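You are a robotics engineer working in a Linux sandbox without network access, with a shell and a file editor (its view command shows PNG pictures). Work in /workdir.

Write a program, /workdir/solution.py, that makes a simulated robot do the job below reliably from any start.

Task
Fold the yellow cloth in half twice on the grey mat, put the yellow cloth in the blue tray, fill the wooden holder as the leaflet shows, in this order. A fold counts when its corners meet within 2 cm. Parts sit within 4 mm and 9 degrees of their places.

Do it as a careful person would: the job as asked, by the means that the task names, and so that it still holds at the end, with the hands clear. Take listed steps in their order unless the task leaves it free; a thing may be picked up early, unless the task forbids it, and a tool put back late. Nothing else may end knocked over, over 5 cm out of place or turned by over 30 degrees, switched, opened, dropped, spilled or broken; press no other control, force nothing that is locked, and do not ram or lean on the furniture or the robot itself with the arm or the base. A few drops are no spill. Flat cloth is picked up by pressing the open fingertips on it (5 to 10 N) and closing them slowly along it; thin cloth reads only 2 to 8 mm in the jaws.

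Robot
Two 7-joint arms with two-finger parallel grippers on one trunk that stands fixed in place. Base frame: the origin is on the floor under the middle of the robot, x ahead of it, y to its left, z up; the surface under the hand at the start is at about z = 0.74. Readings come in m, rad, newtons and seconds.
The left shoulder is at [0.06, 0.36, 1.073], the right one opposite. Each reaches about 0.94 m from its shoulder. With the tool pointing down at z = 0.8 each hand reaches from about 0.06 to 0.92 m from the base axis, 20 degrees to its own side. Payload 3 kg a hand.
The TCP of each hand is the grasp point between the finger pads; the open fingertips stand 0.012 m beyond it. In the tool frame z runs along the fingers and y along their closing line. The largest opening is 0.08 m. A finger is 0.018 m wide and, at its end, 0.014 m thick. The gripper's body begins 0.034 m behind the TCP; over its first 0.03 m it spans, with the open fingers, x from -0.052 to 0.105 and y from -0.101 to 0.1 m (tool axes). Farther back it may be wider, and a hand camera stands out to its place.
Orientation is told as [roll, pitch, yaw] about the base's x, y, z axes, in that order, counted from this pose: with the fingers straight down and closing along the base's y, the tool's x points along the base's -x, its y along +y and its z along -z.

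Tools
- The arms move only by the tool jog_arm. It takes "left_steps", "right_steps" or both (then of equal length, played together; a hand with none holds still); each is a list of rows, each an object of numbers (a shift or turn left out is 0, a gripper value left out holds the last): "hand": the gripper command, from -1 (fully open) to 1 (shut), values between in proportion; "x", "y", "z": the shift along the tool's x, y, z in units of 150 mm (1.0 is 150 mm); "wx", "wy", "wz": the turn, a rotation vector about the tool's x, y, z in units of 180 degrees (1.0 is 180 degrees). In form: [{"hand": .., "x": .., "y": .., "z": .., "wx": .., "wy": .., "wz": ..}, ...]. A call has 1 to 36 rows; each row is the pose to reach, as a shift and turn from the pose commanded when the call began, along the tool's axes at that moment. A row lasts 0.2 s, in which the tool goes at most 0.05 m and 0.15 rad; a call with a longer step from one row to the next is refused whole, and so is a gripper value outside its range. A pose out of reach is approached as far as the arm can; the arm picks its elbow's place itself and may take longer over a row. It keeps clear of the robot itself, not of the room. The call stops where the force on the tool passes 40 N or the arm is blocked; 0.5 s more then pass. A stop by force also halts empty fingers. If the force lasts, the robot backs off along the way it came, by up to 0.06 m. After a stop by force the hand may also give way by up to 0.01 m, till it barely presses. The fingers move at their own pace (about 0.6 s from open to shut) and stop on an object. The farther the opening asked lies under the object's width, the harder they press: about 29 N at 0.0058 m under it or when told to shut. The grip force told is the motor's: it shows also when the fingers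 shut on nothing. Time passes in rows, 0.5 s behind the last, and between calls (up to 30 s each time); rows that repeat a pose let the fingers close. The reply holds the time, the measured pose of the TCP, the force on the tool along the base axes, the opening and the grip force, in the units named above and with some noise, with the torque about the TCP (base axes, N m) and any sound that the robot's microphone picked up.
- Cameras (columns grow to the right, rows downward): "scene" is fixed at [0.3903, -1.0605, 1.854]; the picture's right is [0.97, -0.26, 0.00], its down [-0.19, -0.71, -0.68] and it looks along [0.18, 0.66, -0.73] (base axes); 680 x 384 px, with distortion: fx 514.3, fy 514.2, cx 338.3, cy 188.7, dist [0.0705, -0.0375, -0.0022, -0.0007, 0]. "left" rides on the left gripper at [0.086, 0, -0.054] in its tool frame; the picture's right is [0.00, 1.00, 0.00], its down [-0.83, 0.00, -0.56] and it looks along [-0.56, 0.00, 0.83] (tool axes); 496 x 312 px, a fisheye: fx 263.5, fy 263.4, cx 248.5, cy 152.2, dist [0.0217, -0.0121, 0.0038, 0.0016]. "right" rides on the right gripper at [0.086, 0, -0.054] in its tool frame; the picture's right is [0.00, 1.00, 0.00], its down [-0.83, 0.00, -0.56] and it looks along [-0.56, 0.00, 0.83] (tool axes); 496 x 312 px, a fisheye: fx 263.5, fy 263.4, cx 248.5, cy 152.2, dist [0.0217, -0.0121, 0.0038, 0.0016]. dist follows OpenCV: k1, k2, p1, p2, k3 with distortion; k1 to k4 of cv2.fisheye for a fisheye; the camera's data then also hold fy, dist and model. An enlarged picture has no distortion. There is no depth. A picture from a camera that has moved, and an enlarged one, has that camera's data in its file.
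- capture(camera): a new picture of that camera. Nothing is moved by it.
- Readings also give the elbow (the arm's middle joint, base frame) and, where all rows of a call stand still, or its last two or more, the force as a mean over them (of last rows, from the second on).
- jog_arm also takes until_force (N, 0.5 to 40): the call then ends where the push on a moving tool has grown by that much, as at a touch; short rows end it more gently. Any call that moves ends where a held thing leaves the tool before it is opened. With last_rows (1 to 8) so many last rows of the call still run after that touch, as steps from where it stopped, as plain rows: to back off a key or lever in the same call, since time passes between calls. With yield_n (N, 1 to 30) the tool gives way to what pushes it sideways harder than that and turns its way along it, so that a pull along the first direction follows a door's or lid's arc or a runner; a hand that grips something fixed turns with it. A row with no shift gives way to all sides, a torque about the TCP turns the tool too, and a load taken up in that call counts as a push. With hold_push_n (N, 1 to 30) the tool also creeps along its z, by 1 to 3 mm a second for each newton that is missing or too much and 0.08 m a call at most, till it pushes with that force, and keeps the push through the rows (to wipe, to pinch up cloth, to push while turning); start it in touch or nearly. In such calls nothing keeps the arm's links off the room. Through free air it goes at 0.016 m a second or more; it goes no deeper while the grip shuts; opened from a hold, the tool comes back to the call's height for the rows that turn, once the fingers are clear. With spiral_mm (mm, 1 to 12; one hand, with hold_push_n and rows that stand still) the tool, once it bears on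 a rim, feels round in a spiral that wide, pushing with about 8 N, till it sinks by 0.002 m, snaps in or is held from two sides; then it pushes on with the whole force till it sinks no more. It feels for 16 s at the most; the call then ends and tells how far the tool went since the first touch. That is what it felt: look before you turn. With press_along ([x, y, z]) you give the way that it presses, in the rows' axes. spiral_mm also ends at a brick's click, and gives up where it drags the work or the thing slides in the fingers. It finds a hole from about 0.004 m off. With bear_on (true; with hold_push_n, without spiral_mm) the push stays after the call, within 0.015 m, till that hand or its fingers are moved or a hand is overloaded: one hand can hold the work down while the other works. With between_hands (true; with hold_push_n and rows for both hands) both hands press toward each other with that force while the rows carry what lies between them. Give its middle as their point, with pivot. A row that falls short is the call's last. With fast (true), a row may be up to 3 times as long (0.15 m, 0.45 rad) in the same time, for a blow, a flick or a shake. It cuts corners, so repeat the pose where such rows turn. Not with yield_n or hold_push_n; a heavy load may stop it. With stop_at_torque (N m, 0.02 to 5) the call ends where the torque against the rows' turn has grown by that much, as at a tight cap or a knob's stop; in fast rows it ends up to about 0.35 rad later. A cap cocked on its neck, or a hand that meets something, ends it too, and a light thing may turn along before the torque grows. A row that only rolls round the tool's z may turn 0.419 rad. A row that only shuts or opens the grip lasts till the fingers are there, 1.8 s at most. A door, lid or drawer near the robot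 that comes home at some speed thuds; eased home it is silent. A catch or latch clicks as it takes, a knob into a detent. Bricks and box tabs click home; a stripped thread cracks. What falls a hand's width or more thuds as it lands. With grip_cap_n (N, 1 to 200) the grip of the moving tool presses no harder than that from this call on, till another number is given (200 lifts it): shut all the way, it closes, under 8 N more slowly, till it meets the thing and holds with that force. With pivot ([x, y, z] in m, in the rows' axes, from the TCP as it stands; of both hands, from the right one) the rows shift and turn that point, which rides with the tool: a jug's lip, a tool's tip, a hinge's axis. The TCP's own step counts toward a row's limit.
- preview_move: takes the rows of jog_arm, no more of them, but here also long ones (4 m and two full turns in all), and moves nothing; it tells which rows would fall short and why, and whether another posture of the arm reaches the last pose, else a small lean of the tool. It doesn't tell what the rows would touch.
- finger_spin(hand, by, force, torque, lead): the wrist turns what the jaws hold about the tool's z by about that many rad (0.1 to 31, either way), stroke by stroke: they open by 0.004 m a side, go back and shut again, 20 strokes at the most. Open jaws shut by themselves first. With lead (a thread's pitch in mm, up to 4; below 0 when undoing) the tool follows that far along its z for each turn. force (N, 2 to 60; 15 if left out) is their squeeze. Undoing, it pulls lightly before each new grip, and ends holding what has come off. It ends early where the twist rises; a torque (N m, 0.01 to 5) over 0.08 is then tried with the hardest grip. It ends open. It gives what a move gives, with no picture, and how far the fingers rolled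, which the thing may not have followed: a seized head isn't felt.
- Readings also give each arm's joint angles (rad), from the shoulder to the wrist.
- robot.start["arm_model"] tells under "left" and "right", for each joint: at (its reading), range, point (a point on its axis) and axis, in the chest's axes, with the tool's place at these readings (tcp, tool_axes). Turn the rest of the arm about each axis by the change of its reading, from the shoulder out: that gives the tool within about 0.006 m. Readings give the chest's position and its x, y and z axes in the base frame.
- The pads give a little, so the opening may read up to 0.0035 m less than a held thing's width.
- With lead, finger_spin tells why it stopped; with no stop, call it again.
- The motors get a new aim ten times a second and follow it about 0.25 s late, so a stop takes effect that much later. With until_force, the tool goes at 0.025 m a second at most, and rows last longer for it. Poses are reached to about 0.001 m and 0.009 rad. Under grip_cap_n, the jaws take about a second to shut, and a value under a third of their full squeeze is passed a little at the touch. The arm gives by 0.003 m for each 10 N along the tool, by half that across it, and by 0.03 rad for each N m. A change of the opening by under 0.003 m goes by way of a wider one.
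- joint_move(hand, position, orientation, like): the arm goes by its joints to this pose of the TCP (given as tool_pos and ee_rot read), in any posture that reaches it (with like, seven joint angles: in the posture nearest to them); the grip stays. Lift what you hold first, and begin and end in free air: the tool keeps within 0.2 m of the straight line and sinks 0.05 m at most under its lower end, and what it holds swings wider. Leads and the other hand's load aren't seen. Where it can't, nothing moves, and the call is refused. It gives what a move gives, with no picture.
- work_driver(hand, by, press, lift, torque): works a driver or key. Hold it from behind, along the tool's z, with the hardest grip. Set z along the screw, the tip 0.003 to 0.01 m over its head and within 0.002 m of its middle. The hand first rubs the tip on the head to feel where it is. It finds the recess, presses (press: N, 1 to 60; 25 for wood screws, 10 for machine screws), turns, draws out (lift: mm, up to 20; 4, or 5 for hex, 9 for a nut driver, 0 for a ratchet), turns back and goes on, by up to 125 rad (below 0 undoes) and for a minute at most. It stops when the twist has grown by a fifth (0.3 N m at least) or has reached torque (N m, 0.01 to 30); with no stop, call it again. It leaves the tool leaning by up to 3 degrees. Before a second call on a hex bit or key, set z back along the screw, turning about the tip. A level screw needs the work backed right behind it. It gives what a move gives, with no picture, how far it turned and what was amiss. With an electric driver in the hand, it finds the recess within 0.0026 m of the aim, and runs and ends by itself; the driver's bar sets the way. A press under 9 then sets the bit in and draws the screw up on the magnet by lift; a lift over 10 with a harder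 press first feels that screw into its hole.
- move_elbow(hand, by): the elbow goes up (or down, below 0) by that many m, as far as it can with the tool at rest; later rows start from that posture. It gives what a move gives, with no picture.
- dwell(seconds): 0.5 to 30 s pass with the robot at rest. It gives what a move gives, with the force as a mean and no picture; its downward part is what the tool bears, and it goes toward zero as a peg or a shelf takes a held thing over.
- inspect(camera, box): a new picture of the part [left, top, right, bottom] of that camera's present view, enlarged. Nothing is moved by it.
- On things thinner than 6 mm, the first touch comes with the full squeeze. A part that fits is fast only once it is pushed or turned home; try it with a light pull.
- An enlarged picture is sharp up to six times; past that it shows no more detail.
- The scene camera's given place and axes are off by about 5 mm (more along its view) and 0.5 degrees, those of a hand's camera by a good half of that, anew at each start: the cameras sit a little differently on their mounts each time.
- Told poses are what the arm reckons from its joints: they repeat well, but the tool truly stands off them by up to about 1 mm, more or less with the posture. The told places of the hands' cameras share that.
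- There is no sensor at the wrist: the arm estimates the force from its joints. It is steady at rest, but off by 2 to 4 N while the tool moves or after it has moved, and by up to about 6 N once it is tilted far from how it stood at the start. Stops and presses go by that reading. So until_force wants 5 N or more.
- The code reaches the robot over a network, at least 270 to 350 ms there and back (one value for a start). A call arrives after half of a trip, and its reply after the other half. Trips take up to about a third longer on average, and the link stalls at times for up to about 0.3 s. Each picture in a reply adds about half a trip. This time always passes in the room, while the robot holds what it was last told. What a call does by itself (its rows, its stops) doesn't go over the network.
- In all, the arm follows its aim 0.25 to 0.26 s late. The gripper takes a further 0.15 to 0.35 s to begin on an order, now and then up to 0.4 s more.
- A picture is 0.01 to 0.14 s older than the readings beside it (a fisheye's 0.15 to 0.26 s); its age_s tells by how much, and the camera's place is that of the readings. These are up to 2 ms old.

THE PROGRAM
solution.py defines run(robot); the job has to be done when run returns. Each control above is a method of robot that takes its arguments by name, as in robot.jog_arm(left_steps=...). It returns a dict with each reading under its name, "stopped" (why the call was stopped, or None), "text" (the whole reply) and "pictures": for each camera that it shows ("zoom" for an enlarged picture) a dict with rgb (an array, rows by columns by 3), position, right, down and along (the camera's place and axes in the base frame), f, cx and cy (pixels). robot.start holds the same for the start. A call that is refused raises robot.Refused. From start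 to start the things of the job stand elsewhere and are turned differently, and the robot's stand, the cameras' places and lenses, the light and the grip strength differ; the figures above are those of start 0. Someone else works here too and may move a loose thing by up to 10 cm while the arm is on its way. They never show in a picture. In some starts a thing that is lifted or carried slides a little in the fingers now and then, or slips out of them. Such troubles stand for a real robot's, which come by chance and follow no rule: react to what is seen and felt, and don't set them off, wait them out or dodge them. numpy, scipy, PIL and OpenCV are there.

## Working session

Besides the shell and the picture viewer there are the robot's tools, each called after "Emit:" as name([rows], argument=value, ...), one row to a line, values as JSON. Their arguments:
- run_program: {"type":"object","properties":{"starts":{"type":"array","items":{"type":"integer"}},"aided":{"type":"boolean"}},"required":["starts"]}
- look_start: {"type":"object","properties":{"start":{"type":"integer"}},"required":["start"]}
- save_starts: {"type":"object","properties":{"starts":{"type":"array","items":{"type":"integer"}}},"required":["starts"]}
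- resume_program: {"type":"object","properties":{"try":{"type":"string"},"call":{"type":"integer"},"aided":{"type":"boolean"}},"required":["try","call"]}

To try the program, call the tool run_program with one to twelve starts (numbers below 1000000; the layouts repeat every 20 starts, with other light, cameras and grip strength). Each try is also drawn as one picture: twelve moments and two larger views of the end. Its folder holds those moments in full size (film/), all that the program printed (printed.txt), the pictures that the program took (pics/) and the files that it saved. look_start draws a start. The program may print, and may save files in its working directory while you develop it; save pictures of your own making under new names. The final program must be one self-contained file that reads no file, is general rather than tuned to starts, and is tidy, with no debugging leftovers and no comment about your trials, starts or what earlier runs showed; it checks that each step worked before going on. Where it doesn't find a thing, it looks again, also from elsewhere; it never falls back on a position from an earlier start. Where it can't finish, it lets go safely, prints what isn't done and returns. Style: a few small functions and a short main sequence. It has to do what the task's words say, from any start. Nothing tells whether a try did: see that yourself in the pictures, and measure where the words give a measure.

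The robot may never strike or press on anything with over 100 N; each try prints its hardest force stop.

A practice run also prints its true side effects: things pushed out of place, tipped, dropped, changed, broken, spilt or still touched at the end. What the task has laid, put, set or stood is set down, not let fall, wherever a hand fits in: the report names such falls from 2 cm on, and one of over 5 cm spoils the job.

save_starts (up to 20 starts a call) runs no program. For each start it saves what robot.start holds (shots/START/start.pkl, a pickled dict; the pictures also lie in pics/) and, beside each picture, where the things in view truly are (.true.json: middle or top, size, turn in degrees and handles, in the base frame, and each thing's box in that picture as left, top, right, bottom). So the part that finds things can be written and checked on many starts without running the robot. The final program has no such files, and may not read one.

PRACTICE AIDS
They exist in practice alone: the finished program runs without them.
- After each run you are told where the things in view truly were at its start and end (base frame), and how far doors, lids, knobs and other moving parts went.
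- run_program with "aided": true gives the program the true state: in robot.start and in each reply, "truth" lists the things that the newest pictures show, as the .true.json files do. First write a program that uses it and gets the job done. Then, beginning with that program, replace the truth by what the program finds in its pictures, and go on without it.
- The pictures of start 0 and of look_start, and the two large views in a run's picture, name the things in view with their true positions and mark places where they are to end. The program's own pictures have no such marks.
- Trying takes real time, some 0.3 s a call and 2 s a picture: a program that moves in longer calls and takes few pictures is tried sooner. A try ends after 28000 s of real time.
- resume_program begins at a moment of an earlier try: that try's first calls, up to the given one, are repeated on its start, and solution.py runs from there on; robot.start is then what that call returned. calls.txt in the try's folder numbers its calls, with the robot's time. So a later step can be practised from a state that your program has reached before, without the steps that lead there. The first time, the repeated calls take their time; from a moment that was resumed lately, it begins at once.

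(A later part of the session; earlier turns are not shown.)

```bash
cd /workdir && cat src/c_cell.py src/e_cloth.py
```

```text
# ---------------------------------------------------------------- the robot and its surroundings

class Cell:
    """The robot, its last readings and what is known of the things before it."""

    def __init__(self, robot):
        self.robot, self.now = robot, robot.dwell(seconds=0.5)
        self.opening = {hand: self.now[hand + "_width"] for hand in HANDS}
        self.mounts = {hand: self.measure_mount(hand) for hand in HANDS}
        self.parts = make_parts()
        self.holder = make_box("wooden holder", "wood", 0.11, 0.19, 360)
        self.tray = make_box("blue tray", "blue", 0.213, 0.213, 90)
        self.leaflet = make_leaflet()
        self.things = self.parts + [self.holder, self.tray, self.leaflet]
        self.front = self.right_end = self.lane = None
        self.cloth, self.folds, self.history = np.zeros((0, 2)), 0, []

    def pose(self, hand):
        axes = Rotation.from_euler("xyz", self.now[hand + "_ee_rot"]).as_matrix() @ FINGERS_DOWN
        return hand_pose(hand, np.array(self.now[hand + "_tool_pos"]), axes, self.opening[hand])

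    def width(self, hand):
        return self.now[hand + "_width"]

    def measure_mount(self, hand):
        picture, pose = self.robot.capture(camera=hand)["pictures"][hand], self.pose(hand)
        tool = tool_axes(pose)
        told = (picture["position"] - pose[:3]) @ tool, np.array([picture[k] for k in ("right", "down", "along")]) @ tool
        return [*told, np.zeros(3)]

    def look(self, hand):
        view = View(self.robot.capture(camera=hand)["pictures"][hand], self.width(hand), self.mounts[hand])
        keep(self, hand, view)  #dbg
        return view

    def move(self, paths, step=0.04, **options):
        """Takes one hand or both through their poses. Tells whether they got to the last one."""
        tracks = rows_along({hand: [self.pose(hand), *path] for hand, path in paths.items()}, step)
        while len(next(iter(tracks.values()))):
            count = min(int(np.argmax(np.append(abs(track[:36, 3] - track[0, 3]) > 150, True))) for track in tracks.values())
            goal = {hand: track[count - 1] for hand, track in tracks.items()}
            self.now = self.robot.jog_arm(**{hand + "_steps": self.rows(hand, track[:count])
                                             for hand, track in tracks.items()}, **options)
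            tracks = {hand: track[count:] for hand, track in tracks.items()}
            if self.now["stopped"]:
                if "as was asked" not in self.now["stopped"]: log(self, "STOP", self.now["stopped"])  #dbg
                return False
            if not options and not self.is_at(goal, 0.004):
                log(self, "LAG", [np.round(p - self.pose(h), 3)[:6].tolist() for h, p in goal.items()], [l for l in self.now["text"].split("\n") if "row" in l or "short" in l], goal, [self.now[h + "_joint angles"] for h in goal])  #dbg
                self.now = self.robot.dwell(seconds=0.5)
                if not self.is_at(goal, 0.012):
                    log(self, "SHORT", [np.round(p - self.pose(h), 3)[:6].tolist() for h, p in goal.items()])  #dbg
                    return False
        return True

    def is_at(self, goal, slack):
        return all(norm((self.pose(hand) - pose)[:6] * vec(1, 1, 1, [0.002] * 3)) < slack for hand, pose in goal.items())

    def rows(self, hand, track):
        start, rows = self.pose(hand), []
        axes = tool_axes(start)
        for pose in track:
            turn = Rotation.from_matrix(axes.T @ tool_axes(pose)).as_rotvec() / np.pi
            values = vec((pose - start)[:3] @ axes / 0.15, turn, np.clip(1 - pose[6] / 0.04, -1, 1))
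            rows.append(dict(zip(("x", "y", "z", "wx", "wy", "wz", "hand"), values.tolist())))
        self.opening[hand] = track[-1, 6]
        return rows

    def unwind(self, *hands):
        """Untwists an arm that is up in free air, if it has wound itself up."""
        for hand in hands:
            joints = self.now[hand + "_joint angles"]
            if abs(joints[2]) > 1.7 or abs(joints[4]) > 1.8:
                log(self, "UNWIND", hand, joints)  #dbg
                self.now = self.robot.joint_move(hand=hand, position=self.now[hand + "_tool_pos"], orientation=self.now[hand + "_ee_rot"],
                                                 like=[0, 0, 0, joints[3], 0, abs(joints[5]), joints[4] + joints[6]])
                log(self, "UNWOUND", self.now[hand + "_joint angles"])  #dbg

    def must_move(self, paths, step=0.04):
        if not self.move(paths, step):
            raise Trouble("a hand did not get to where it was sent")

    def obstacles(self, *but):
        return np.vstack([placed(thing.bulk, thing.place) for thing in self.things
                          if thing.place is not None and thing not in but] + [np.zeros((1, 3))])

    def route(self, hand, goal, height, load=None):
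        """Up, across and down to a pose, at the first height from the given one on at which the way is free."""
        start, points = self.pose(hand), self.obstacles(load and load[0])
        if load:
            points = np.vstack([points, np.c_[self.cloth, np.full(len(self.cloth), MAT + 0.05)]])
        for z in np.append(np.arange(max(height, goal[2]), 1.08, 0.02), max(1.08, goal[2])):
            ends = [stretched(hand, moved(start, z=max(z, start[2]))), moved(goal, z=z)]
            if all(clearance(pose, points, load and load[1]) > 0.01 for pose in np.linspace(*ends, 16)[1:]):
                break
        return ends + [goal]

    def go(self, hand, goal, height=MAT + 0.14, load=None):
        self.must_move({hand: self.route(hand, goal, height, load)})


def rows_along(paths, step):
    """Cuts paths of equal length into rows that the arms can do, all hands in time with each other."""
    tracks = {hand: [] for hand in paths}
    for leg in range(1, len(next(iter(paths.values())))):
        changes = [path[leg] - path[leg - 1] for path in paths.values()]
        count = max(max(norm(c[:3]) / step, norm(c[3:6]) / 7, abs(c[6]) / max(2 * step, 0.005)) for c in changes)
        for hand, path in paths.items():
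            tracks[hand].extend(np.linspace(path[leg - 1], path[leg], int(np.ceil(count - 0.01).clip(1)) + 1)[1:])
    return {hand: np.array(track) for hand, track in tracks.items()}


def clearance(pose, points, load=None):
    """The least distance from the gripper, and from what it carries (points in tool axes), to the given points."""
    half = pose[6] / 2
    boxes = [((-0.010, half, -0.010), (0.010, half + 0.015, TIPS)), ((-0.012, half, -0.034), (0.012, half + 0.027, -0.010)),
             ((-0.034, 0, -0.2), (0.034, 0.101, -0.034)), ((-0.052, 0, -0.2), (0.105, 0.05, -0.034))]
    if load is not None:
        boxes.append((load.min(0), load.max(0)))
    local = (points[norm(points[:, :2] - pose[:2]) < 0.25] - pose[:3]) @ tool_axes(pose)
    local[:, 1] = abs(local[:, 1])
    return min(norm(local - local.clip(low, high)).min(initial=0.1) for low, high in boxes)


def lowest_point(pose):
    """The height of the lowest corner of the gripper's body."""
    return pose[2] + (grid([-0.052, 0.105], [-0.1, 0.1], [-0.034]) @ tool_axes(pose)[2]).min()


def stretched(hand, pose):
    """The pose, with as much lean away from the shoulder, or toward it, as the arm needs to get there."""
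    outward = unit(pose[:2] - shoulder(hand)[:2]) * np.sign(arm_length(hand, pose) - 0.5)
    trials = [pose + vec(0, 0, 0, 0, outward * lean, 0) for lean in range(0, 23, 2)]
    least = 0.33 if pose[2] > 0.9 else 0
    return next((trial for trial in trials if least < arm_length(hand, trial) < 0.706), trials[-1])


def rest_pose(hand):
    return vec(0.42, 0.48 * SIDE[hand], 1.05, 0, 0, 0, 0.08)


def park(cell, *hands):
    cell.must_move({hand: cell.route(hand, rest_pose(hand), 1.05) for hand in hands})
    cell.unwind(*hands)


def high_views(cell, x, left_y, right_y):
    """A picture of the mat by each hand, from high up."""
    goals = {"left": vec(x, left_y, 1.1, 0, -15, 0, 0.08), "right": vec(x, right_y, 1.1, 0, -15, 0, 0.08)}
    cell.must_move({hand: cell.route(hand, stretched(hand, goal), 1.1) for hand, goal in goals.items()})
    return [cell.look(hand) for hand in HANDS]


def survey_views(cell, shift=0.0):
    x = min(cell.front + 0.18, 0.67) + shift / 2
    return high_views(cell, x, 0.4 + shift, -0.1 + shift) + high_views(cell, x, 0.12 + shift, -0.42 + shift)


def mat_edge(views, axis, span, other):
    """Where along x (axis 0) or y (axis 1) the picture steps from dark up to the grey of the mat."""
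    marks = np.arange(*span, 0.002)
    points = grid(marks, np.linspace(*other, 60), [MAT])[:, [axis, 1 - axis, 2]].reshape(len(marks), 60, 3)
    total = weight = 0
    for view in views:
        light, clear = view.at("light", points), view.at("clear", points)
        shown = clear[4:] * clear[:-4]
        total += (shown * np.tanh(3 * (light[4:] - light[:-4])) * view.at("grey", points[4:])).sum(1)
        weight += shown.sum(1)
    steps = total / (weight + 10)
    return marks[np.flatnonzero(steps > 0.7 * steps.max()).max() + 1]


def find(cell, thing, views, middle=None, span=(0.13, 0.13), least=0.28):
    """Looks for a thing around its last place, standing or lying, and notes where it is."""
    middle = thing.place[:2] if middle is None else middle
    place, mark = search(views, thing, middle, span)
    if mark < 0.4 and thing in cell.parts:
        lying, lying_mark = search(views, thing, middle, span, True)
        if lying_mark - 0.08 > mark:
            place, mark = lying, lying_mark - 0.08
    seen(cell, thing, place, mark)  #dbg
    if mark >= least:
        thing.place = place
    return mark >= least


def survey(cell):
    """Measures the cameras' offsets, the mat's edges and where everything stands."""
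    views = high_views(cell, 0.52, 0.3, -0.1)
    for hand, view in zip(HANDS, views):
        cell.mounts[hand][2] = mount_offset(view)
        view.eye += view.tool @ cell.mounts[hand][2]
    cell.front = mat_edge(views, 0, (0.3, 0.72), (-0.3, 0.55))
    views = survey_views(cell)
    cell.right_end = mat_edge(views, 1, (-0.8, -0.3), (cell.front + 0.02, cell.front + 0.25))
    log(cell, "edges", cell.front, cell.right_end, [cell.mounts[hand][2] for hand in HANDS])  #dbg
    find_all(cell, cell.things, views)
    cell.cloth = cloth_outline(cell, views)
    return True


def find_all(cell, things, views=None):
    """Searches the whole mat for these things, and again from elsewhere for those that don't show."""
    regions = {cell.tray: ((0.27, 0.35), (0.3, 0.35)), cell.leaflet: ((0.5, -0.25), (0.16, 0.3))}
    for shift in (0.0, 0.07, -0.07):
        views = views if views and not shift else survey_views(cell, shift)
        missing = []
        for thing in things:
            middle, span = regions.get(thing, ((0.22, -0.2), (0.22, 0.45)))
            if not find(cell, thing, views, vec(middle) + (cell.front, 0), span):
                missing.append(thing)
        if not missing:
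            return
        things = missing
    raise Trouble(f"the {things[0].name} is nowhere to be seen")


def notice_changes(cell, view, *but):
    """Follows loose things that should show in a picture at their places and don't."""
    for thing in cell.parts + [cell.holder, cell.tray]:
        if thing not in but and not thing.seated and view.at("clear", placed(thing.bulk, thing.place)).mean() > 0.7:
            if likeness([view], thing, thing.place[None], 0.006)[0] < 0.25:
                find(cell, thing, [view], least=0.45)


def look_at(cell, hand, spot, yaw, z=MAT + 0.145):
    """A picture of a spot from close above, from about the side that the yaw gives."""
    points = cell.obstacles()
    trials = [(abs(turn) + 400 * back + 600 * up, wrap(yaw + turn, easy_yaw(hand, spot)), back, up)
              for turn in range(-180, 180, 20) for back in (0, 0.04, 0.08, 0.14) for up in (0, 0.05, 0.15)]
    for _, yaw, back, up in sorted(trials):
        pose = stretched(hand, vec(spot - 0.01 * way(yaw) - back * unit(spot - shoulder(hand)[:2]), z + up, yaw, 0, 0, 0.08))
        if within_reach(hand, pose) and clearance(pose, points) > 0.02:
            cell.go(hand, pose)
            return cell.look(hand)
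    raise Trouble("there is no place to look from")


# ---------------------------------------------------------------- the cloth

CLOTH = 0.292
TOUCH = MAT + TIPS
OVERHANG = 0.012
INSET = 0.012


def cloth_outline(cell, views, z=MAT + 0.002):
    """Points about 2 mm apart round the largest yellow patch on the mat, anticlockwise."""
    xs, ys = cell.front + np.arange(-0.06, 0.56, 0.0015), np.arange(-0.4, 0.75, 0.0015)
    points = grid(xs, ys, [z]).reshape(len(xs), len(ys), 3)
    total = weight = 0
    for view in views:
        view.cover(placed(cell.parts[0].bulk * 1.2, cell.parts[0].place))
        pixels = view.pixels(points)
        shown = view.read("clear", pixels) / norm(points - view.eye) ** 4
        total, weight = total + shown * view.read("yellow", pixels), weight + shown
    patches = cv2.findContours(np.uint8(total > weight / 2), cv2.RETR_EXTERNAL, cv2.CHAIN_APPROX_NONE)[0]
    if not patches or max(map(cv2.contourArea, patches)) < 700:
        raise Trouble("the cloth does not show")
    columns, rows = max(patches, key=cv2.contourArea)[:, 0].T
    return np.c_[xs[rows], ys[columns]]


def loose_ends(cell):
    """Two pointed ends on a crumpled cloth's near side, by hand, and the ways from them into the cloth; or None."""
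    outline = cell.cloth
    before, after = (unit(np.roll(outline, k, 0) - outline) for k in (14, -14))
    pointed = np.minimum(wrap(bearing(after) - bearing(-before)), 100)
    inward = unit(before + after + unit(outline.mean(0) - outline))
    choices = []
    for turn in (0, 25, -25, 50, -50):
        picks = [np.argmax(outline @ way(180 + turn - 68 * SIDE[hand]) + 0.0006 * pointed) for hand in HANDS]
        left, right = outline[picks]
        facing = wrap(bearing(left - right) - 90)
        if 0.135 < norm(left - right) < 0.33 and abs(facing) < 60 and all(
                end[0] > cell.front and norm(end - shoulder(hand)[:2]) < 0.82 for hand, end in zip(HANDS, (left, right))):
            choices.append((max(((left - outline) @ way(facing)).max(), 0.04) + 0.0005 * abs(turn), picks))
    return [dict(zip(HANDS, points[min(choices)[1]])) for points in (outline, inward)] if choices else None


def square_up(outline):
    """A flat cloth's corners (near left, near right, far right, far left) and its ways ahead and to the left."""
    ahead, left = way(wrap(cv2.minAreaRect(np.float32(outline))[2], 0, 90) + vec(0, 90))
    diagonals = left - ahead, -left - ahead, ahead - left, ahead + left
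    return outline[(outline @ np.transpose(diagonals)).argmax(0)], ahead, left


def long_axis(outline):
    """The middle of a rectangular outline, and the bearing of its longer sides."""
    corners = cv2.boxPoints(cv2.minAreaRect(np.float32(outline)))
    return corners.mean(0), wrap(bearing(max(np.diff(corners, axis=0), key=norm)), 45, 180)
< truncated lines 292-395 >
... lane, to a distance from the table's edge and a height."""
    return {hand: [stretched(hand, vec(cell.front + x, cell.lane + SIDE[hand] * span / 2, z, -90 * SIDE[hand], 0, -5 * SIDE[hand], 0))]
            for hand in shut_hands(cell)}


def hold_out(cell, span, x, z, step=0.025, **options):
    cell.move(abreast(cell, span, x, z), step, **options)
    check_grip(cell)


def draw_onto_mat(cell, span):
    """Draws the hanging cloth over the table's edge till its hem lies on the mat."""
    hands, z = shut_hands(cell), 0.915
    hold_out(cell, span, -0.025, cell.pose(hands[0])[2])
    hold_out(cell, span, -0.01, z + 0.04)
    for _ in range(10):
        hold_out(cell, span, 0.19, z)
        cell.cloth = cloth_outline(cell, [cell.look(hand) for hand in hands])
        short = cell.front + 0.012 - cell.cloth[:, 0].min()
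        log(cell, "drawn", short, cloth_truth(cell))  #dbg
        if short < 0:
            break
        z += 0.007 + 0.6 * short


def lay_out(cell):
    """Lets the held cloth hang, pulls it taut if both hands have it, and lays it out on the mat."""
    hands, span = shut_hands(cell), 0
    if len(hands) == 2:
        hold_out(cell, np.clip(norm((cell.pose("left") - cell.pose("right"))[:2]), 0.125, 0.16), 0.12, 1.1)
        hold_out(cell, 0.268, 0.12, 1.1, 0.003, until_force=9)
        span = cell.pose("left")[1] - cell.pose("right")[1] - 0.005
    else:
        idle = HANDS[hands[0] == "left"]
        cell.go(idle, standby(cell, idle, cell.lane))
        hold_out(cell, span, 0.12, 1.16)
    log(cell, "span", span, cloth_truth(cell))  #dbg
    draw_onto_mat(cell, span)
    reach, points = min(cell.cloth[:, 0].min() + 0.275, cell.front + 0.305, 0.84), cell.obstacles()
    while reach > cell.front + 0.22 and min(clearance(moved(pose, opening=0.04), points) for (pose,) in
                                            abreast(cell, span, reach - cell.front, TOUCH + 0.015).values()) < 0.006:
        reach -= 0.01
    hold_out(cell, span, reach - cell.front, TOUCH + 0.018)
    release(cell)
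    cell.cloth, cell.folds = grid([cell.front, reach], [cell.lane]), 0


def spread(cell):
    """Takes the cloth by two near ends and lays it out; by turns with all layers there and with the top one alone."""
    ends, ways = loose_ends(cell)
    inward, left = way(bearing(ends["left"] - ends["right"]) - vec(90, 0))
    deeper = 0.022 * (cell.folds > 0 or cell.history.count(spread) % 3 == 0)
    poses = {hand: vec(end, TOUCH, jaw_yaw(hand, inward), -7 * left * SIDE[hand], 0.08) for hand, end in ends.items()}
    cell.must_move({hand: cell.route(hand, moved(pose, up=0.07), 0.9) for hand, pose in poses.items()})
    spots = {hand: first_yellow(cell.look(hand), ends[hand], ways[hand]) + 0.019 * ways[hand] + deeper * inward for hand in HANDS}
    apart = max(0, 0.112 - (spots["left"] - spots["right"]) @ left) / 2
    pinch(cell, {hand: spot + apart * left * SIDE[hand] for hand, spot in spots.items()}, inward)
    lay_out(cell)


def gather(cell):
    """Takes the cloth up by one hand, wherever it lies, and lays it out."""
    spots = np.vstack([cell.cloth[::4] * (1 - k) + cell.cloth.mean(0) * k for k in np.arange(0.1, 1, 0.1)])
    depths = np.array([cv2.pointPolygonTest(np.float32(cell.cloth), tuple(spot), True) for spot in spots])
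    room = np.minimum(cKDTree(cell.obstacles(cell.tray)[:, :2]).query(spots)[0] - 0.04, spots[:, 0] - cell.front - 0.02)
    spot = spots[np.argmax(np.minimum(depths, room).clip(max=0.02) - 0.05 * (spots[:, 0] + abs(spots[:, 1] - spots[:, 1].mean())))]
    cell.go("left", stretched("left", vec(spot, TOUCH + 0.09, -90, 0, 0, 0.044)), 0.9)
    pinch(cell, {"left": spot}, way(0))
    cell.move({"left": [stretched("left", moved(cell.pose("left"), z=1.0))]}, 0.025)
    lay_out(cell)


def hem_corners(outline, width):
    """The two near corners, left and right, as they would lie if their tips lay flat."""
    tips = np.array([outline[np.argmax(outline @ (-1, SIDE[hand]))] for hand in HANDS])
    corners = []
    for hand, tip in zip(HANDS, tips):
        ways = way(bearing(tips[0] - tips[1]) - vec(90, 90 + 90 * SIDE[hand]))
        offsets = (outline - tip) @ ways.T
        sides = [offsets[(abs(offsets[:, 1 - k] - 0.032) < 0.012) & (abs(offsets[:, k]) < 0.019), k] for k in (0, 1)]
        if min(map(len, sides)) < 4:
            raise Trouble("a corner of the cloth does not lie flat")
        corners.append(tip + [np.median(side) for side in sides] @ ways)
    if abs(norm(corners[0] - corners[1]) / width - 1) > 0.1:
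        raise Trouble("the cloth's hem does not lie straight")
    return np.array(corners)


def pressing(hem):
    """Poses of both shut hands on the cloth, a little behind the corners of its hem."""
    facing = bearing(hem[0] - hem[1]) - 90
    ahead, left = way(facing + vec(0, 90))
    return {hand: vec(corner + 0.04 * ahead - 0.015 * left * SIDE[hand], TOUCH, facing - 90 * SIDE[hand], -4 * left * SIDE[hand], 0)
            for hand, corner in zip(HANDS, hem)}


def hover(cell, poses):
    """Takes the cloth's outline from close above these poses."""
    cell.must_move({hand: cell.route(hand, moved(pose, up=0.06), MAT) + [moved(pose, up=0.06)] for hand, pose in poses.items()}, 0.025)
    cell.cloth = cloth_outline(cell, [cell.look(hand) for hand in poses])


def slide(cell, push, first, *later):
    """Presses on the flat cloth, slides it along through these poses of the hands and takes its new outline."""
    cell.must_move({hand: cell.route(hand, moved(pose, up=0.04), MAT) + [moved(pose, up=0.018)] for hand, pose in first.items()})
    cell.move({hand: [moved(pose, up=-0.006)] for hand, pose in first.items()}, 0.003, until_force=5)
    cell.move({hand: [cell.pose(hand)] * 3 + [moved(poses[hand], z=cell.pose(hand)[2]) for poses in later + later[-1:]]
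               for hand in first}, 0.004, hold_push_n=push)
    log(cell, "pressed", [round(cell.pose(hand)[2] - TOUCH, 4) for hand in first])  #dbg
    hover(cell, later[-1])
    log(cell, "slid", round(cell.cloth[:, 0].min() - cell.front, 4), cloth_truth(cell))  #dbg


def jut_out(cell, width):
    """Slides the cloth into the lane, till its hem juts over the table's edge. Gives the hem's corners."""
    hover(cell, pressing(hem_corners(cell.cloth, width)))
    for _ in range(3):
        hem = hem_corners(cell.cloth, width)
        inland = hem[:, 0].min() > cell.front - 0.002
        goal = grid([cell.front + (-OVERHANG if inland else 0.035)], cell.lane + norm(hem[0] - hem[1]) * vec(0.5, -0.5))
        slide(cell, 6, pressing(hem), pressing(goal))
        if inland and cKDTree(cell.cloth).query(goal)[0].max() < 0.016:
            return goal
    raise Trouble("the cloth's hem does not come to the table's edge")


def pad_pose(hold, ahead, z, lean, opening):
    """The pose with the tip of the near pad ahead of a hold (x, y, yaw, facing) and z above the mat."""
    x, y, yaw, facing = hold
    pose = vec((x, y) + ahead * way(facing), MAT + z, yaw, lean * way(facing), opening)
    pose[:3] += tool_axes(pose) @ (0, np.sign(facing - yaw) * opening / 2, -TIPS)
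    return pose


def pad_paths(holds, *steps):
    """Paths of the hands through steps (ahead, z, lean, opening) from their holds."""
    return {hand: [stretched(hand, pad_pose(hold, *step)) for step in steps] for hand, hold in holds.items()}


def feel_edge(cell):
    """Finds the table's edge exactly, by a light touch."""
    start, end = (pad_pose((cell.front, 0, -90, 0), x, -0.006, 25, 0.04) for x in (-0.012, 0.02))
    goals = {"left": start, "right": standby(cell, "right", 0)}
    cell.must_move({hand: cell.route(hand, goal, 0.95) for hand, goal in goals.items()})
    cell.move({"left": [end]}, 0.002, until_force=5)
    beyond = 0.02 + cell.pose("left")[0] - end[0]
    log(cell, "edge felt", cell.front, beyond)  #dbg
    cell.move({"left": [start]})
    if -0.006 < beyond < 0.016:
        cell.front += beyond
        return True
    return False


def scoop(cell, holds, lean, thickness):
    """Takes the hem where it juts over the table's edge: the near finger rises under it and the far one shuts on that."""
    starts = pad_paths(holds, (-0.028, 0.04, lean, 0.08), (-0.028, -0.018, lean, 0.08))
    cell.must_move({hand: cell.route(hand, above, MAT) + [above, start] for hand, (above, start) in starts.items()}, 0.025)
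    log(cell, "joints", [cell.now[hand + "_joint angles"][4:6] for hand in holds], cloth_truth(cell))  #dbg
    cell.must_move(pad_paths(holds, (-0.013, -0.018, lean, 0.08), (-0.0025, -0.002, lean, 0.08), (-0.002, 0.003, lean, 0.07),
                             (0.009, 0.02, lean, 0.02), *[(0.009, 0.02, lean, 0)] * 3), 0.0025)
    cell.look(next(iter(holds))); log(cell, "SCOOP", [cell.width(hand) for hand in holds], cloth_truth(cell))  #dbg
    if min(cell.width(hand) for hand in holds) < thickness:
        cell.move(pad_paths(holds, (0.045, 0.012, lean, 0)), 0.008)
        release(cell)
        raise Trouble("the fingers did not get all of the hem")


def lay_hem(cell, holds, x, height):
    """Lays down a hem that is held x from its edge, lets go of it, and strokes and presses it flat with the far finger."""
    cell.must_move(pad_paths(holds, (x, height + 0.007, 18, 0)), 0.008)
    cell.look(next(iter(holds))); log(cell, "laid", np.round(list(holds.values()), 3)[:, :2].ravel(), cloth_truth(cell))  #dbg
    check_grip(cell)
    cell.must_move(pad_paths(holds, *[(x - 0.022, height + 0.001, 14, 0.024)] * 4), 0.004)
    cell.look(next(iter(holds))); log(cell, "opened", cloth_truth(cell))  #dbg
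    cell.must_move(pad_paths(holds, (-0.019, height + 0.005, 0, 0.024)), 0.004)
    cell.move(pad_paths(holds, (-0.019, height - 0.009, 0, 0.024)), 0.002, until_force=5)
    cell.must_move(pad_paths(holds, (-0.019, 0.06, 0, 0.024)), 0.015)


def corner_holds(hem, span):
    """Holds for both hands, a span apart on a hem."""
    left = unit(hem[0] - hem[1])
    return {hand: vec(hem.mean(0) + left * SIDE[hand] * span / 2, bearing(left) - vec(90 + 90 * SIDE[hand], 90)) for hand in HANDS}


def fold(cell):
    """Takes the near edge in both hands, draws the cloth onto the mat anew and lays that edge on the other."""
    width, thickness = (CLOTH / 2 + 0.004, 0.004) if cell.folds else (CLOTH, 0.002)
    hem = jut_out(cell, width)
    span = min(width, norm(hem[0] - hem[1])) - 2 * INSET
    scoop(cell, corner_holds(hem + (OVERHANG, 0), span), 18, 0.45 * thickness)
    hold_out(cell, span, 0.15, 1.08)
    draw_onto_mat(cell, span)
    hem = hem_corners(cell.cloth, width)
    cell.cloth, cell.folds = np.vstack([hem, hem + (CLOTH / 2, 0)]), cell.folds + 1
    holds = corner_holds(hem, span)
    cell.must_move(pad_paths(holds, (0.16, 0.12, 0, 0), (0.12, 0.1, 8, 0), (0.06, 0.055, 15, 0)), 0.015)
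    lay_hem(cell, holds, 0.02, 2 * thickness)


def turn_strip(cell):
    """Turns the once folded cloth on the mat till it lies along the lane, its fold on the right."""
    middle, along = long_axis(cell.cloth)
    inland = cell.front + 0.17, cell.lane
    slide(cell, 8, *({"left": vec(spot, TOUCH, yaw, 0, 0, 0.08)} for spot, yaw in ((middle, along - 90), (inland, along - 90), (inland, -90))))


def point_out(cell):
    """Turns and slides the packet till its loose corners point over the table's edge. Gives their y."""
    for _ in range(5):
        corners = cv2.boxPoints(cv2.minAreaRect(np.float32(cell.cloth)))
        middle, tip = corners.mean(0), cell.cloth[cell.cloth[:, 0] < cell.cloth[:, 0].min() + 0.02]
        facing, short = bearing(middle - corners[np.argmax(corners @ way(160))]), tip[:, 0].min() - cell.front + 0.02
        if abs(facing) < 14 and abs(short) < 0.004:
            return (tip[:, 1].min() + tip[:, 1].max()) / 2
        start = vec(middle - 0.025 * way(facing), TOUCH, facing, 0, 0, 0.07)
        end = moved(start, (-short, 0)) if abs(facing) < 14 else vec(cell.front + 0.06, middle[1], TOUCH, 0, 0, 0, 0.07)
        slide(cell, 8, {"left": start}, {"left": end})
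    raise Trouble("the folded cloth does not come to the table's edge")


def stow(cell):
    """Takes the packet by its four corners and lays it in the tray, along the diagonal that is in easiest reach."""
    holds = {"left": vec(cell.front, point_out(cell), -90, 0)}
    scoop(cell, holds, 25, 0.0032)
    cell.must_move(pad_paths(holds, (0.03, 0.06, 25, 0), (0.08, 0.13, 25, 0), (0.14, 0.185, 20, 0), (0.16, 0.245, 15, 0)), 0.015)
    steps = (0.2, 0.245, 15, 0), (0.2, 0.19, 22, 0), (0.165, 0.16, 25, 0), (0.095, 0.095, 25, 0), (0.06, 0.05, 22, 0)
    for _ in range(3):
        tray = cell.tray.place
        choices = [vec(tray[:2] - 0.095 * way(facing), facing - 90 + 180 * VAR["flip"], facing) for facing in wrap(tray[3] + 45, 45, 90) + vec(0, 90) - 180 * VAR["flip"]]
        holds = {"left": min(choices, key=lambda hold: max(arm_length("left", pad_pose(hold, *step)) for step in steps))}
        cell.move(pad_paths(holds, steps[0]), 0.02)
        notice_changes(cell, cell.look("left"))
        if norm((cell.tray.place - tray)[:2]) < 0.01:
            break
    check_grip(cell)
    cell.move(pad_paths(holds, *steps), 0.014)
    cell.cloth = grid([-0.1, 0.1], [0]) + cell.tray.place[:2]
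    lay_hem(cell, holds, 0.028, 0.012)


def lies_in_tray(cell, slack):
    """Looks from straight above whether the cloth lies neatly folded within the tray's walls."""
    cell.go("left", stretched("left", vec(cell.cloth.mean(0) - (0.01, 0.03), 1.01, -90, 0, 15, 0.08)))
    view = cell.look("left")
    find(cell, cell.tray, [view], span=(0.03, 0.03))
    outline = cloth_outline(cell, [view], MAT + 0.01)
    log(cell, "LOOK", np.round(cv2.minAreaRect(np.float32(outline))[1], 3), round(cv2.contourArea(np.float32(outline)), 4), cloth_truth(cell))  #dbg
    inside = abs((outline - cell.tray.place[:2]) @ way(cell.tray.place[3] + vec(0, 90)).T).max() < 0.112
    return inside and is_neat(outline, CLOTH / 2, slack)


def next_step(cell, slack):
    """What the cloth on the mat needs next. A fold that isn't neat, or a step that keeps failing, means starting over."""
    if cell.folds == 2 and is_neat(cell.cloth, CLOTH / 2, slack):
        steps = [stow]
    elif cell.folds == 1 and is_neat(cell.cloth, CLOTH, slack):
        steps = [fold if abs(long_axis(cell.cloth)[1]) < 20 else turn_strip]
    else:
        steps = [fold] * bool(lies_open(cell) and not cell.folds)
    steps += [spread] * bool(loose_ends(cell))
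    return next((step for step in steps if cell.history[1:][-3:] != [step] * 3), gather)


def work_cloth(cell):
    """Looks at the cloth and does what it needs next. Tells whether it lies folded in the tray."""
    look_at_cloth(cell)
    slack = 0.011 + 0.0005 * len(cell.history)
    in_tray = norm(cell.cloth.mean(0) - cell.tray.place[:2]) < 0.13
    if in_tray and cell.folds == 2 and lies_in_tray(cell, slack):
        return True
    cell.history.append(gather if in_tray else next_step(cell, slack))
    log(cell, "STEP", cell.history[-1].__name__)  #dbg
    cell.history[-1](cell)
    return False
```

```bash
cd /workdir && cat src/d_parts.py src/f_main.py src/dbg.py x1.py rs.py build.sh
```

```text
# ---------------------------------------------------------------- the parts

HOLDER_TOP = MAT + 0.028
POCKET_FLOOR = MAT + 0.006
LABEL_ARC = 150


def label_direction(part, view):
    """The bearing in which a standing part's label faces, and by how much the picture leaves that open."""
    tone, low, high = part.label
    angles = np.arange(0, 360, 2)
    ring = np.c_[part.place[:2] + way(angles) * part.radius, np.full(len(angles), MAT)]
    points = ring[:, None] + np.linspace((0, 0, low), (0, 0, high), 7)
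    shown = ramp((unit(view.eye[:2] - ring[:, :2]) * way(angles)).sum(1), 0.25, 0.5) * view.at("clear", points).mean(1)
    evidence = shown * (2 * view.at(tone, points).mean(1) - 1) * (1 if tone == "green" else -1)
    marks = (abs(wrap(angles[:, None] - angles)) <= LABEL_ARC / 2) @ evidence
    likely = angles[marks > marks.max() - 0.9]
    middle = bearing(way(likely).sum(0))
    return middle, abs(wrap(likely - middle)).max()


def locate(cell, part, read_label):
    """Looks at a loose part from close by. The yaw of a labelled one is then 0 when its label faces the robot."""
    yaw = 0
    for attempt in range(6):
        aim = part.place[:2]
        view = look_at(cell, "right", aim, yaw)
        notice_changes(cell, view, part)
        if not find(cell, part, [view]):
            find_all(cell, [part])
            park(cell, "left")
            yaw += 60
        elif norm(part.place[:2] - aim) < 0.03:
            if not (part.label and read_label) or part.place[4]:
                return
            facing, doubt = label_direction(part, view)
            aside = wrap(bearing(view.eye[:2] - part.place[:2]) - facing)
            part.place[3] = facing + 180
            log(cell, "label", wrap(part.place[3]), doubt, round(aside), "true", wrap(truth(cell, part.name).get("yaw", np.nan) + 90))  #dbg
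            if doubt <= 7 and (50 < abs(aside) < 118 or attempt > 2):
                return
            edges = wrap(facing + 180 + vec(80, -80), easy_yaw("right", aim))
            yaw = edges[np.argmin(abs(edges - easy_yaw("right", aim)))]
    raise Trouble(f"the {part.name} does not show clearly")


def grasp_pose(part, place, grasp, opening):
    """The right hand's pose on a part at a place; a grasp is (spin, pitch, height) on the part."""
    spin, pitch, height = grasp
    axes = Rotation.from_euler("ZYZ", place[3:6], degrees=True) * Rotation.from_euler("ZY", (spin, -pitch), degrees=True)
    position = placed(vec(0, 0, height - part.height / 2)[None], place)[0]
    return hand_pose("right", position, axes.as_matrix() @ FINGERS_DOWN, opening)


def pick_pose(part, grasp):
    pose = grasp_pose(part, part.place, grasp, part.grip_width + 0.018)
    return moved(pose, up=max(0, MAT + 0.0165 - pose[2]))


def strain(pose, points):
    """What speaks against a pose of the right hand; infinite where it is out of reach or would touch something."""
    if not within_reach("right", pose) or not within_reach("right", moved(pose, up=0.06)) or lowest_point(pose) < MAT + 0.003:
        return np.inf
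    room = clearance(pose, points)
    return np.inf if room < 0.003 else 0.02 / min(room, 0.015) + (abs(pose[3] - easy_yaw("right", pose)) / 140) ** 4


def plan_grasp(cell, part, goals):
    """The best grasp with which the part can be taken and put at one of the goals, and that goal; or None."""
    points = cell.obstacles(part)
    if part.place[4]:
        grasps = [(spin, pitch * (1 if spin else -1), part.height * 0.62) for spin in (0, 180) for pitch in (55, 60, 65, 70)]
        grasps = [(spin, -pitch, height) for spin, pitch, height in grasps]
    else:
        grasps = grid((0, 180) if part.period else range(0, 360, 15), (0, 12, -12, 24, -24), (part.grip, part.grip + 0.004))
    plans = []
    for grasp in grasps:
        cost = strain(pick_pose(part, grasp), points) + abs(grasp[1]) / 20 + 150 * abs(grasp[2] - part.grip)
        if np.isfinite(cost):
            plans += [(cost + strain(grasp_pose(part, goal, grasp, part.grip_width + 0.012), points) + extra, grasp, goal)
                      for goal, extra in goals]
    for cost, grasp, goal in sorted(plans, key=lambda plan: plan[0])[:1]:
        if np.isfinite(cost):
            log(cell, "plan", part.name, round(cost, 2), grasp, goal, pick_pose(part, grasp), grasp_pose(part, goal, grasp, 0))  #dbg
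            return grasp, goal
    return None


def pick(cell, part, grasp):
    """Takes hold of a part after a last look. Gives the part's frame in tool axes, or None if it got away."""
    planned, pose = part.place.copy(), pick_pose(part, grasp)
    cell.go("right", moved(pose, z=max(pose[2] + 0.05, part.place[2] * 2 - MAT + 0.03), opening=0.08))
    view = cell.look("right")
    notice_changes(cell, view, part)
    if not find(cell, part, [view], least=0.3) or norm(part.place[:3] - planned[:3]) > 0.008:
        return None
    part.place[3] = part.place[3] if part.place[4] and not part.period else wrap(part.place[3], planned[3], part.period or 1e-9)
    pose = pick_pose(part, grasp)
    if clearance(pose, cell.obstacles(part)) < 0.001:
        return None
    above = moved(pose, z=cell.pose("right")[2])
    cell.must_move({"right": [above] * 3})
    if cell.move({"right": [pose]}, 0.01, until_force=10):
        cell.move({"right": [pose]})
        cell.move({"right": [moved(pose, opening=part.grip_width - 0.012), moved(pose, opening=0), moved(pose, opening=0)]}, 0.004)
        log(cell, "gripped", cell.width("right"), cell.pose("right") - pose, truth(cell, part.name))  #dbg
        if cell.width("right") > 0.007:
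            return frame(part.place, cell.pose("right"))
    cell.move({"right": [moved(cell.pose("right"), opening=pose[6])] * 3 + [above]})
    return None


def frame(place, pose):
    """The middle and axes, in tool axes, of a thing at a place that the jaws have centred between them."""
    tool = tool_axes(pose)
    return (place[:3] - pose[:3]) @ tool * (1, 0, 1), tool.T @ Rotation.from_euler("ZYZ", place[3:6], degrees=True).as_matrix()


def carrying_pose(hold, goal):
    """The right hand's pose that brings the held part to a place."""
    tool = Rotation.from_euler("ZYZ", goal[3:6], degrees=True).as_matrix() @ hold[1].T
    return hand_pose("right", goal[:3] - tool @ hold[0], tool, 0)


def carry(cell, part, hold, goal):
    """Brings the held part to a little above a place. Gives a picture from there and the new hold, if it has slid."""
    pose = moved(carrying_pose(hold, goal), up=0.025 + (goal[2] - part.height / 2 > MAT + 0.001) * (HOLDER_TOP - POCKET_FLOOR))
    load = hold[0] + part.bulk @ hold[1].T
    load = part, np.vstack([load, load - 0.012 * tool_axes(pose)[2]])
    height = cell.pose("right")[2] + 0.14 if cell.pose("right")[2] < MAT + 0.04 else pose[2]
    cell.move({"right": cell.route("right", pose, height, load)}, 0.03)
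    part.place[:2] = cell.pose("right")[:2]
    if cell.width("right") < 0.006 or cell.now["stopped"]:
        raise Trouble(f"the {part.name} slipped")
    view = cell.look("right")
    return view, slid_hold(cell, view, part, hold)


def slid_hold(cell, view, part, hold):
    """The hold as the picture shows it, if the part has slid down or tipped between the pads; else None."""
    yaw = bearing(view.tool[:, 1]) - 90
    plane = Rotation.from_euler("z", yaw, degrees=True).as_matrix()
    axes, pivot = plane.T @ view.tool @ hold[1], view.tcp - (0, 0, 0.006)
    arm = (view.tcp + view.tool @ hold[0] - pivot) @ plane

    def places(slides):
        middles = Rotation.from_euler("y", slides[:, 2:], degrees=True).apply(arm + slides[:, [0, 2, 1]] * (1, 0, -1))
        return np.c_[pivot + middles @ plane.T, slides[:, 2:] * (0, 1, 0) + (yaw, np.degrees(np.arcsin(axes[0, 2])), bearing(axes[:2, 0]))]

    def score(slides, gap):
        return likeness([view], part, places(slides), gap) - 15 * abs(slides[:, 0])

    slide, mark = best_fit(score, grid((-0.002, 0, 0.002), np.arange(0, 0.025, 0.002), range(-24, 25, 2)),
                           np.diag([0.001, 0.0015, 1.5]), 0.002, 0.0007)
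    before = score(np.zeros((1, 3)), 0.001)[0]
    log(cell, "in hand", slide, round(before, 2), round(mark, 2), "width", cell.width("right"), "true", truth(cell, part.name).get("centre", np.nan) - places(np.zeros((1, 3)))[0, :3], truth(cell, part.name).get("tilt"))  #dbg
    view.cover(placed(part.bulk * 1.1, places(slide[None] * (mark > 0.33))[0]))
    if mark > max(0.33, 1.4 * before) and norm(slide / (0.0035, 0.005, 4)) > 1:
        return frame(places(slide[None])[0], hand_pose("right", view.tcp, view.tool, 0))
    return None


def let_go(cell, part):
    pose = moved(cell.pose("right"), up=0.0005)
    loose = moved(pose, opening=max(cell.width("right"), part.grip_width) + 0.012)
    cell.opening["right"] = cell.width("right") - 0.004
    cell.move({"right": [loose] * 2}, 0.003)
    cell.must_move({"right": [moved(loose, z=MAT + 0.145)]}, 0.025)


def rim(x, y, *size):
    """Points on a circle or a rectangle, each with its way outward."""
    if len(size) == 1:
        ring = way(np.arange(0, 360, 15))
        return np.c_[(x, y) + ring * size, ring]
    sides = np.repeat(way(np.arange(0, 360, 90)), 6, 0)
    return np.c_[(x, y) + (sides + np.tile(np.linspace(-0.75, 0.75, 6), 4)[:, None] * sides[:, ::-1]) * size, sides]


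def find_pockets(cell, view):
    """Sets the holder's place exactly, by the pockets that nothing hides. Tells whether they showed."""
    rims = np.vstack([rim(0, 0, 0.0545, 0.0945) * (1, 1, -1, -1)] + [rim(*part.pocket) for part in cell.parts if not part.seated])
    for part in cell.parts:
        if part.seated:
            view.cover(placed(part.bulk * 1.1, part.place))

    def score(places, gap):
        bright, dark = (placed(np.c_[rims[:, :2] + k * rims[:, 2:], np.full(len(rims), 0.014)], places) for k in (gap, -gap))
        shown = view.at("clear", bright) * view.at("clear", dark)
        contrast = np.tanh(2 * (view.at("light", bright) - view.at("light", dark))) * view.at("wood", bright)
        return (shown * contrast).sum(1) / (shown.sum(1) + 10)

    near = np.arange(-0.012, 0.0121, 0.003)
    guesses = cell.holder.place + grid(near, near, [0], (-4, -2, 0, 2, 4), [0], [0])
    place, mark = best_fit(score, guesses, np.diag([0.002, 0.002, 0, 1.2, 0, 0])[[0, 1, 3]], 0.003, 0.0007)
    seen(cell, cell.holder, place, mark)  #dbg
    if mark > 0.35:
        cell.holder.place = place
        for part in cell.parts:
            if part.seated:
                part.place = pocket_place(cell, part)
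    return mark > 0.35


def check_holder(cell):
    """Looks at the holder from above, and finds it anew if it has been moved."""
    for _ in range(3):
        view = look_at(cell, "right", cell.holder.place[:2] - (0.03, 0), 0, MAT + 0.17)
        if find_pockets(cell, view):
            return view
        if not find(cell, cell.holder, [view], least=0.4):
            find_all(cell, [cell.holder])
            park(cell, "left")
    raise Trouble("the holder's pockets do not show")


def pocket_place(cell, part, spin=0):
    spot = placed(vec(part.pocket[:2], 0)[None], cell.holder.place)[0, :2]
    return vec(spot, POCKET_FLOOR + part.height / 2, cell.holder.place[3], 0, spin)


def insert(cell, part, hold, spin):
    """Lowers the held part into its pocket, feeling for it if it meets the rim, and lets go once it is down."""
    for _ in range(4):
        view, slid = carry(cell, part, hold, pocket_place(cell, part, spin))
        if slid:
            hold = slid
            break
        if not find_pockets(cell, view):
            find(cell, cell.holder, [view], least=0.3)
            continue
        seat = carrying_pose(hold, pocket_place(cell, part, spin))
        over_rim = moved(seat, up=HOLDER_TOP - POCKET_FLOOR + 0.004)
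        cell.move({"right": [moved(over_rim, up=0.02)]})
        if cell.move({"right": [over_rim]}, 0.005, until_force=7):
            cell.move({"right": [over_rim]})
            log(cell, "over rim", cell.pose("right") - over_rim, truth(cell, part.name).get("centre", np.nan) - pocket_place(cell, part)[:3])  #dbg
            cell.move({"right": [moved(seat, up=-0.006)]}, 0.004, until_force=7)
        log(cell, "lowered", cell.pose("right") - seat, cell.now["right_ft_force"], truth(cell, part.name))  #dbg
        if cell.pose("right")[2] > seat[2] + 0.005:
            cell.move({"right": [cell.pose("right")] * 3}, hold_push_n=7, spiral_mm=5,
                      press_along=(-tool_axes(seat)[2]).tolist())
            log(cell, "SPIRAL", cell.pose("right") - seat, cell.now["stopped"], cell.now["text"][-150:].replace("\n", " "), truth(cell, part.name))  #dbg
        if cell.pose("right")[2] < seat[2] + 0.012:
            return let_go(cell, part)
    set_down(cell, part, hold, vec(free_spot(cell, part), MAT + part.height / 2, cell.holder.place[3], 0, spin))
    raise Trouble(f"the {part.name} did not go into its pocket")


def set_down(cell, part, hold, goal):
    """Stands the held part on the mat."""
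    pose = carrying_pose(carry(cell, part, hold, goal)[1] or hold, goal)
    cell.move({"right": [moved(pose, up=0.022)]})
    cell.move({"right": [moved(pose, up=-0.008)]}, 0.004, until_force=6)
    log(cell, "set down", cell.pose("right") - pose, truth(cell, part.name))  #dbg
    part.place = vec(goal[:3], goal[3] + goal[5], 0, 0)
    let_go(cell, part)


def free_spot(cell, part, left_limit=0.0):
    """A spot on the mat, right of the limit and in easy reach, with room around it."""
    spots = grid(cell.front + np.arange(0.06, 0.33, 0.01), np.arange(cell.right_end + 0.06, 0, 0.01))
    room = cKDTree(np.vstack([cell.obstacles(part)[:, :2], cell.cloth])).query(spots)[0] - part.radius
    inland = np.minimum(spots[:, 0] - cell.front, spots[:, 1] - cell.right_end)
    excess = np.maximum(spots[:, 1] + part.radius - left_limit, norm(spots - shoulder("right")[:2]) - 0.76).clip(0)
    return spots[np.argmax(room.clip(max=0.06) + 0.2 * inland.clip(max=0.11) - 0.05 * norm(spots - part.place[:2]) - 9 * excess)]


def restand(cell, part, left_limit=0.0):
    """Stands a part upright on a free spot, turned as nearly as can be as it is to sit. Tells whether it did."""
    spot = free_spot(cell, part, left_limit)
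    period = 360 if part.label else part.period or 1e-9
    goals = [(vec(spot, MAT + part.height / 2, 0, 0, spin), abs(wrap(spin, 0, period)) / 40) for spin in range(0, 360, 30)]
    plan = plan_grasp(cell, part, goals)
    if plan is None:
        return False
    hold = pick(cell, part, plan[0])
    if hold is not None:
        set_down(cell, part, hold, plan[1])
    return True


def make_room(cell, part, left_limit=0.0):
    """Moves the part, or else the nearest loose neighbour that keeps the hand from it."""
    loose = [other for other in cell.parts if not other.seated]
    for other in sorted(loose, key=lambda other: norm(other.place[:2] - part.place[:2]))[:3]:
        if other is not part:
            locate(cell, other, False)
        if restand(cell, other, left_limit):
            return
    raise Trouble(f"the hand cannot get at the {part.name}")


def is_seated(cell, part):
    """Looks whether the part stands in its pocket."""
    part.place = pocket_place(cell, part)
    view = look_at(cell, "right", cell.holder.place[:2] - (0.03, 0), 0, MAT + 0.17)
    mark = likeness([view], part, part.place[None], 0.003)[0]
    log(cell, "SEATED", part.name, mark, truth(cell, part.name))  #dbg
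    part.seated = mark > 0.15
    return part.seated


def seat_part(cell, part):
    """One go at bringing a part into its pocket, or at least to where that can be done. Tells whether it sits."""
    locate(cell, part, True)
    spins = [0] if part.label else range(0, 360, part.period or 30)
    plan = None if part.place[4] else plan_grasp(cell, part, [(pocket_place(cell, part, spin), 0) for spin in spins])
    if plan is None:
        return make_room(cell, part)
    hold = pick(cell, part, plan[0])
    if hold is None:
        return False
    insert(cell, part, hold, plan[1][5])
    return is_seated(cell, part)


def fill_holder(cell):
    park(cell, "left")
    check_holder(cell)
    for part in cell.parts:
        persist(cell, 7, f"the {part.name} is not in the holder", seat_part, part)


# ---------------------------------------------------------------- the job

def lift_off(cell, hand):
    """Opens a hand a little and raises it."""
    pose = moved(cell.pose(hand), opening=min(cell.width(hand) + 0.014, 0.08))
    cell.move({hand: [pose] * 3 + [stretched(hand, moved(pose, z=max(pose[2], MAT + 0.16)))]}, 0.03)


def free_hands(cell):
    """Sets down whatever is held, opens the hands and lifts them clear."""
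    for hand in HANDS:
        if hand not in shut_hands(cell) or cell.width(hand) < 0.0008:
            lift_off(cell, hand)
    if any(cell.width(hand) < 0.007 for hand in shut_hands(cell)):
        with suppress(Trouble, cell.robot.Refused):
            lay_out(cell)
    for hand in shut_hands(cell):
        cell.move({hand: [moved(cell.pose(hand), (max(0, cell.front + 0.15 - cell.pose(hand)[0]), 0))]}, 0.01, until_force=8)
        cell.move({hand: [moved(cell.pose(hand), z=MAT + 0.03)]}, 0.01, until_force=6)
        lift_off(cell, hand)


def persist(cell, tries, failure, step, *args):
    """Repeats a step till it reports success."""
    for _ in range(tries):
        try:
            if step(cell, *args):
                return
        except (Trouble, cell.robot.Refused) as trouble:
            print("Trying again:", trouble)
            log(cell, "TROUBLE", trouble)  #dbg
            free_hands(cell)
    raise Trouble(failure)


def run(robot):
    cell = Cell(robot)
    try:
        persist(cell, 2, "the things of the job were not found", survey)
        persist(cell, 14, "there is no room to fold the cloth; the holder is not filled", clear_lane)
        persist(cell, 3, "the table's edge was not found; cloth and holder are left", feel_edge)
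        persist(cell, 24, "the cloth does not lie folded in the tray; the holder is not filled", work_cloth)
        fill_holder(cell)
    except (Trouble, robot.Refused) as trouble:
        print("Not done:", trouble)
        free_hands(cell)
    with suppress(Trouble, robot.Refused):
        park(cell, *HANDS)
import pickle, time
np.set_printoptions(precision=4, suppress=True, linewidth=250)
_T = {}; _N = [0]
def truth(cell, name):
    for t in cell.now.get("truth", []): _T[t["name"]] = t
    return {k: v for k, v in _T.get(name, {}).items() if k not in ("name", "box", "size")}
def log(cell, *a):
    with open("log.txt", "a") as f: print(f"[{cell.now['t']:.0f} v{_N[0]-1}]", *a, file=f)
def seen(cell, thing, place, mark):
    t = truth(cell, thing.name)
    log(cell, "seen", thing.name, place[:5], round(float(mark), 2), "err", np.round((place[:2] - t["centre"][:2]) * 1e3, 1) if t else "")
def keep(cell, hand, view):
    with open("views.pkl", "ab") as f: pickle.dump((view.lens, view.opening, cell.mounts[hand], cell.now["t"], cell.now.get("truth")), f)
    _N[0] += 1
VAR = {}
def cloth_truth(cell):
    t = truth(cell, "yellow cloth")
    if "own_corners" not in t: return ""
    c = np.array(t["own_corners"]); o = np.round((c - (0, 0, MAT)) * 1e3).astype(int)
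    d = np.sort([norm(c[i] - c[j]) * 1e3 for i in range(4) for j in range(i)]).round()
    return f"| {' '.join('%d,%d,%d' % tuple(p) for p in o)} top {(t['top_z'] - MAT) * 1e3:.0f} open {t['lies_open']} d {d[0]:.0f} {d[1]:.0f} {d[5]:.0f}"
_P = []
def peek(cell, centre=None, size=0.2, label=""):
    if "scene" not in _T: _T["scene"] = cell.robot.capture(camera="scene")["pictures"]["scene"]
    s = _T["scene"]; c = vec(truth(cell, "yellow cloth")["centre"] if centre is None else centre)
    l = np.array([s[k] for k in ("right", "down", "along")]) @ (c - s["position"]); u, v, h = s["cx"] + s["f"] * l[0] / l[2], s["cy"] + s["f"] * l[1] / l[2], s["f"] * size / l[2]
    im = cell.robot.inspect(camera="scene", box=[int(u - h), int(v - h * .8), int(u + h), int(v + h * .8)])["pictures"]["zoom"]["rgb"]
    show(im, label)
def show(im, label=""):
    h, w = im.shape[:2]; k = min(w, int(h * 1.25)); im = cv2.resize(np.ascontiguousarray(im[:, (w - k) // 2:(w + k) // 2, ::-1]), (300, 240), interpolation=cv2.INTER_AREA)
    cv2.putText(im, label, (2, 14), 0, .5, (0, 0, 255), 1); _P.append(im); p = _P + [im * 0] * (-len(_P) % 4)
    cv2.imwrite("peek.png", np.vstack([np.hstack(p[i:i + 4]) for i in range(0, len(p), 4)]))
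def top(cell, hand="left", label="top"):
    v = cell.look(hand); t = truth(cell, "yellow cloth"); m = vec(t["centre"]); h = max(.11, abs(np.array(t["own_corners"]) - m)[:, :2].max() + .02)
    show(cv2.remap(v.lens["rgb"], v.pixels(grid(m[0] + np.linspace(h, -h, 240), m[1] + np.linspace(h, -h, 300) * 1.25, [MAT + .004]).reshape(240, 300, 3)).astype(np.float32), None, 1), label)
    return v

def run(robot):
    if "resumed" in globals():
        cell = resumed(robot); cell.front = VAR["front"]; cell.lane = VAR["lane"]; cell.folds = VAR.get("folds", 0)
    else:
        VAR.update(flip=int(abs(robot.start["pictures"]["left"]["rgb"].astype(int).sum())) % 2, steps=8)
        cell = Cell(robot); log(cell, "VAR", VAR)
        survey(cell); persist(cell, 14, "lane", clear_lane); feel_edge(cell)
    try: persist(cell, VAR["steps"], "cloth", work_cloth)
    except Trouble as t: print("Not done")
"""rs.py run time experiment.py 'dict(...)' : builds a resume experiment with the cell's knowledge taken from that run's log"""
import sys,re,os
run,t,exp,var=sys.argv[1:5]; P={}
for l in open(f'/workdir/runs/{run}/log.txt'):
    m=re.match(r'\[(\d+) ',l)
    if not m or int(m[1])>float(t): continue
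    if '] edges' in l: e=l.split('edges ')[1].split(' ',2); E=(float(e[0]),float(e[1]),eval(e[2].replace('array','')))
    m=re.search(r'seen (.*?) \[(.*?)\] ([\d.]+)',l)
    if m and float(m[3])>.27: P[m[1]]=[float(x) for x in m[2].split()]+[0]
open('/tmp/x.py','w').write(f'''
VAR.update({var})
def resumed(robot):
    cell = Cell(robot); log(cell, "VAR", VAR)
    cell.front, cell.right_end, offs = {E}
    for hand, o in zip(HANDS, offs): cell.mounts[hand][2] = vec(o)
    for thing in cell.things: thing.place = vec({P}[thing.name])
    cell.cloth = vec(truth(cell, "yellow cloth")["centre"][:2])[None]; cell.lane = cell.cloth[0, 1]
    return cell
'''+open(exp).read())
os.system('/workdir/build.sh /tmp/x.py')
#!/bin/bash
# build.sh [final | extra-file]  : joins src/[a-f]_*.py into solution.py
cd /workdir
if [ "$1" = final ]; then cat src/[a-f]_*.py | grep -v '#dbg$' > solution.py
else cat src/[a-f]_*.py src/dbg.py $1 > solution.py; fi
python3 -c "import ast;ast.parse(open('solution.py').read())"
```

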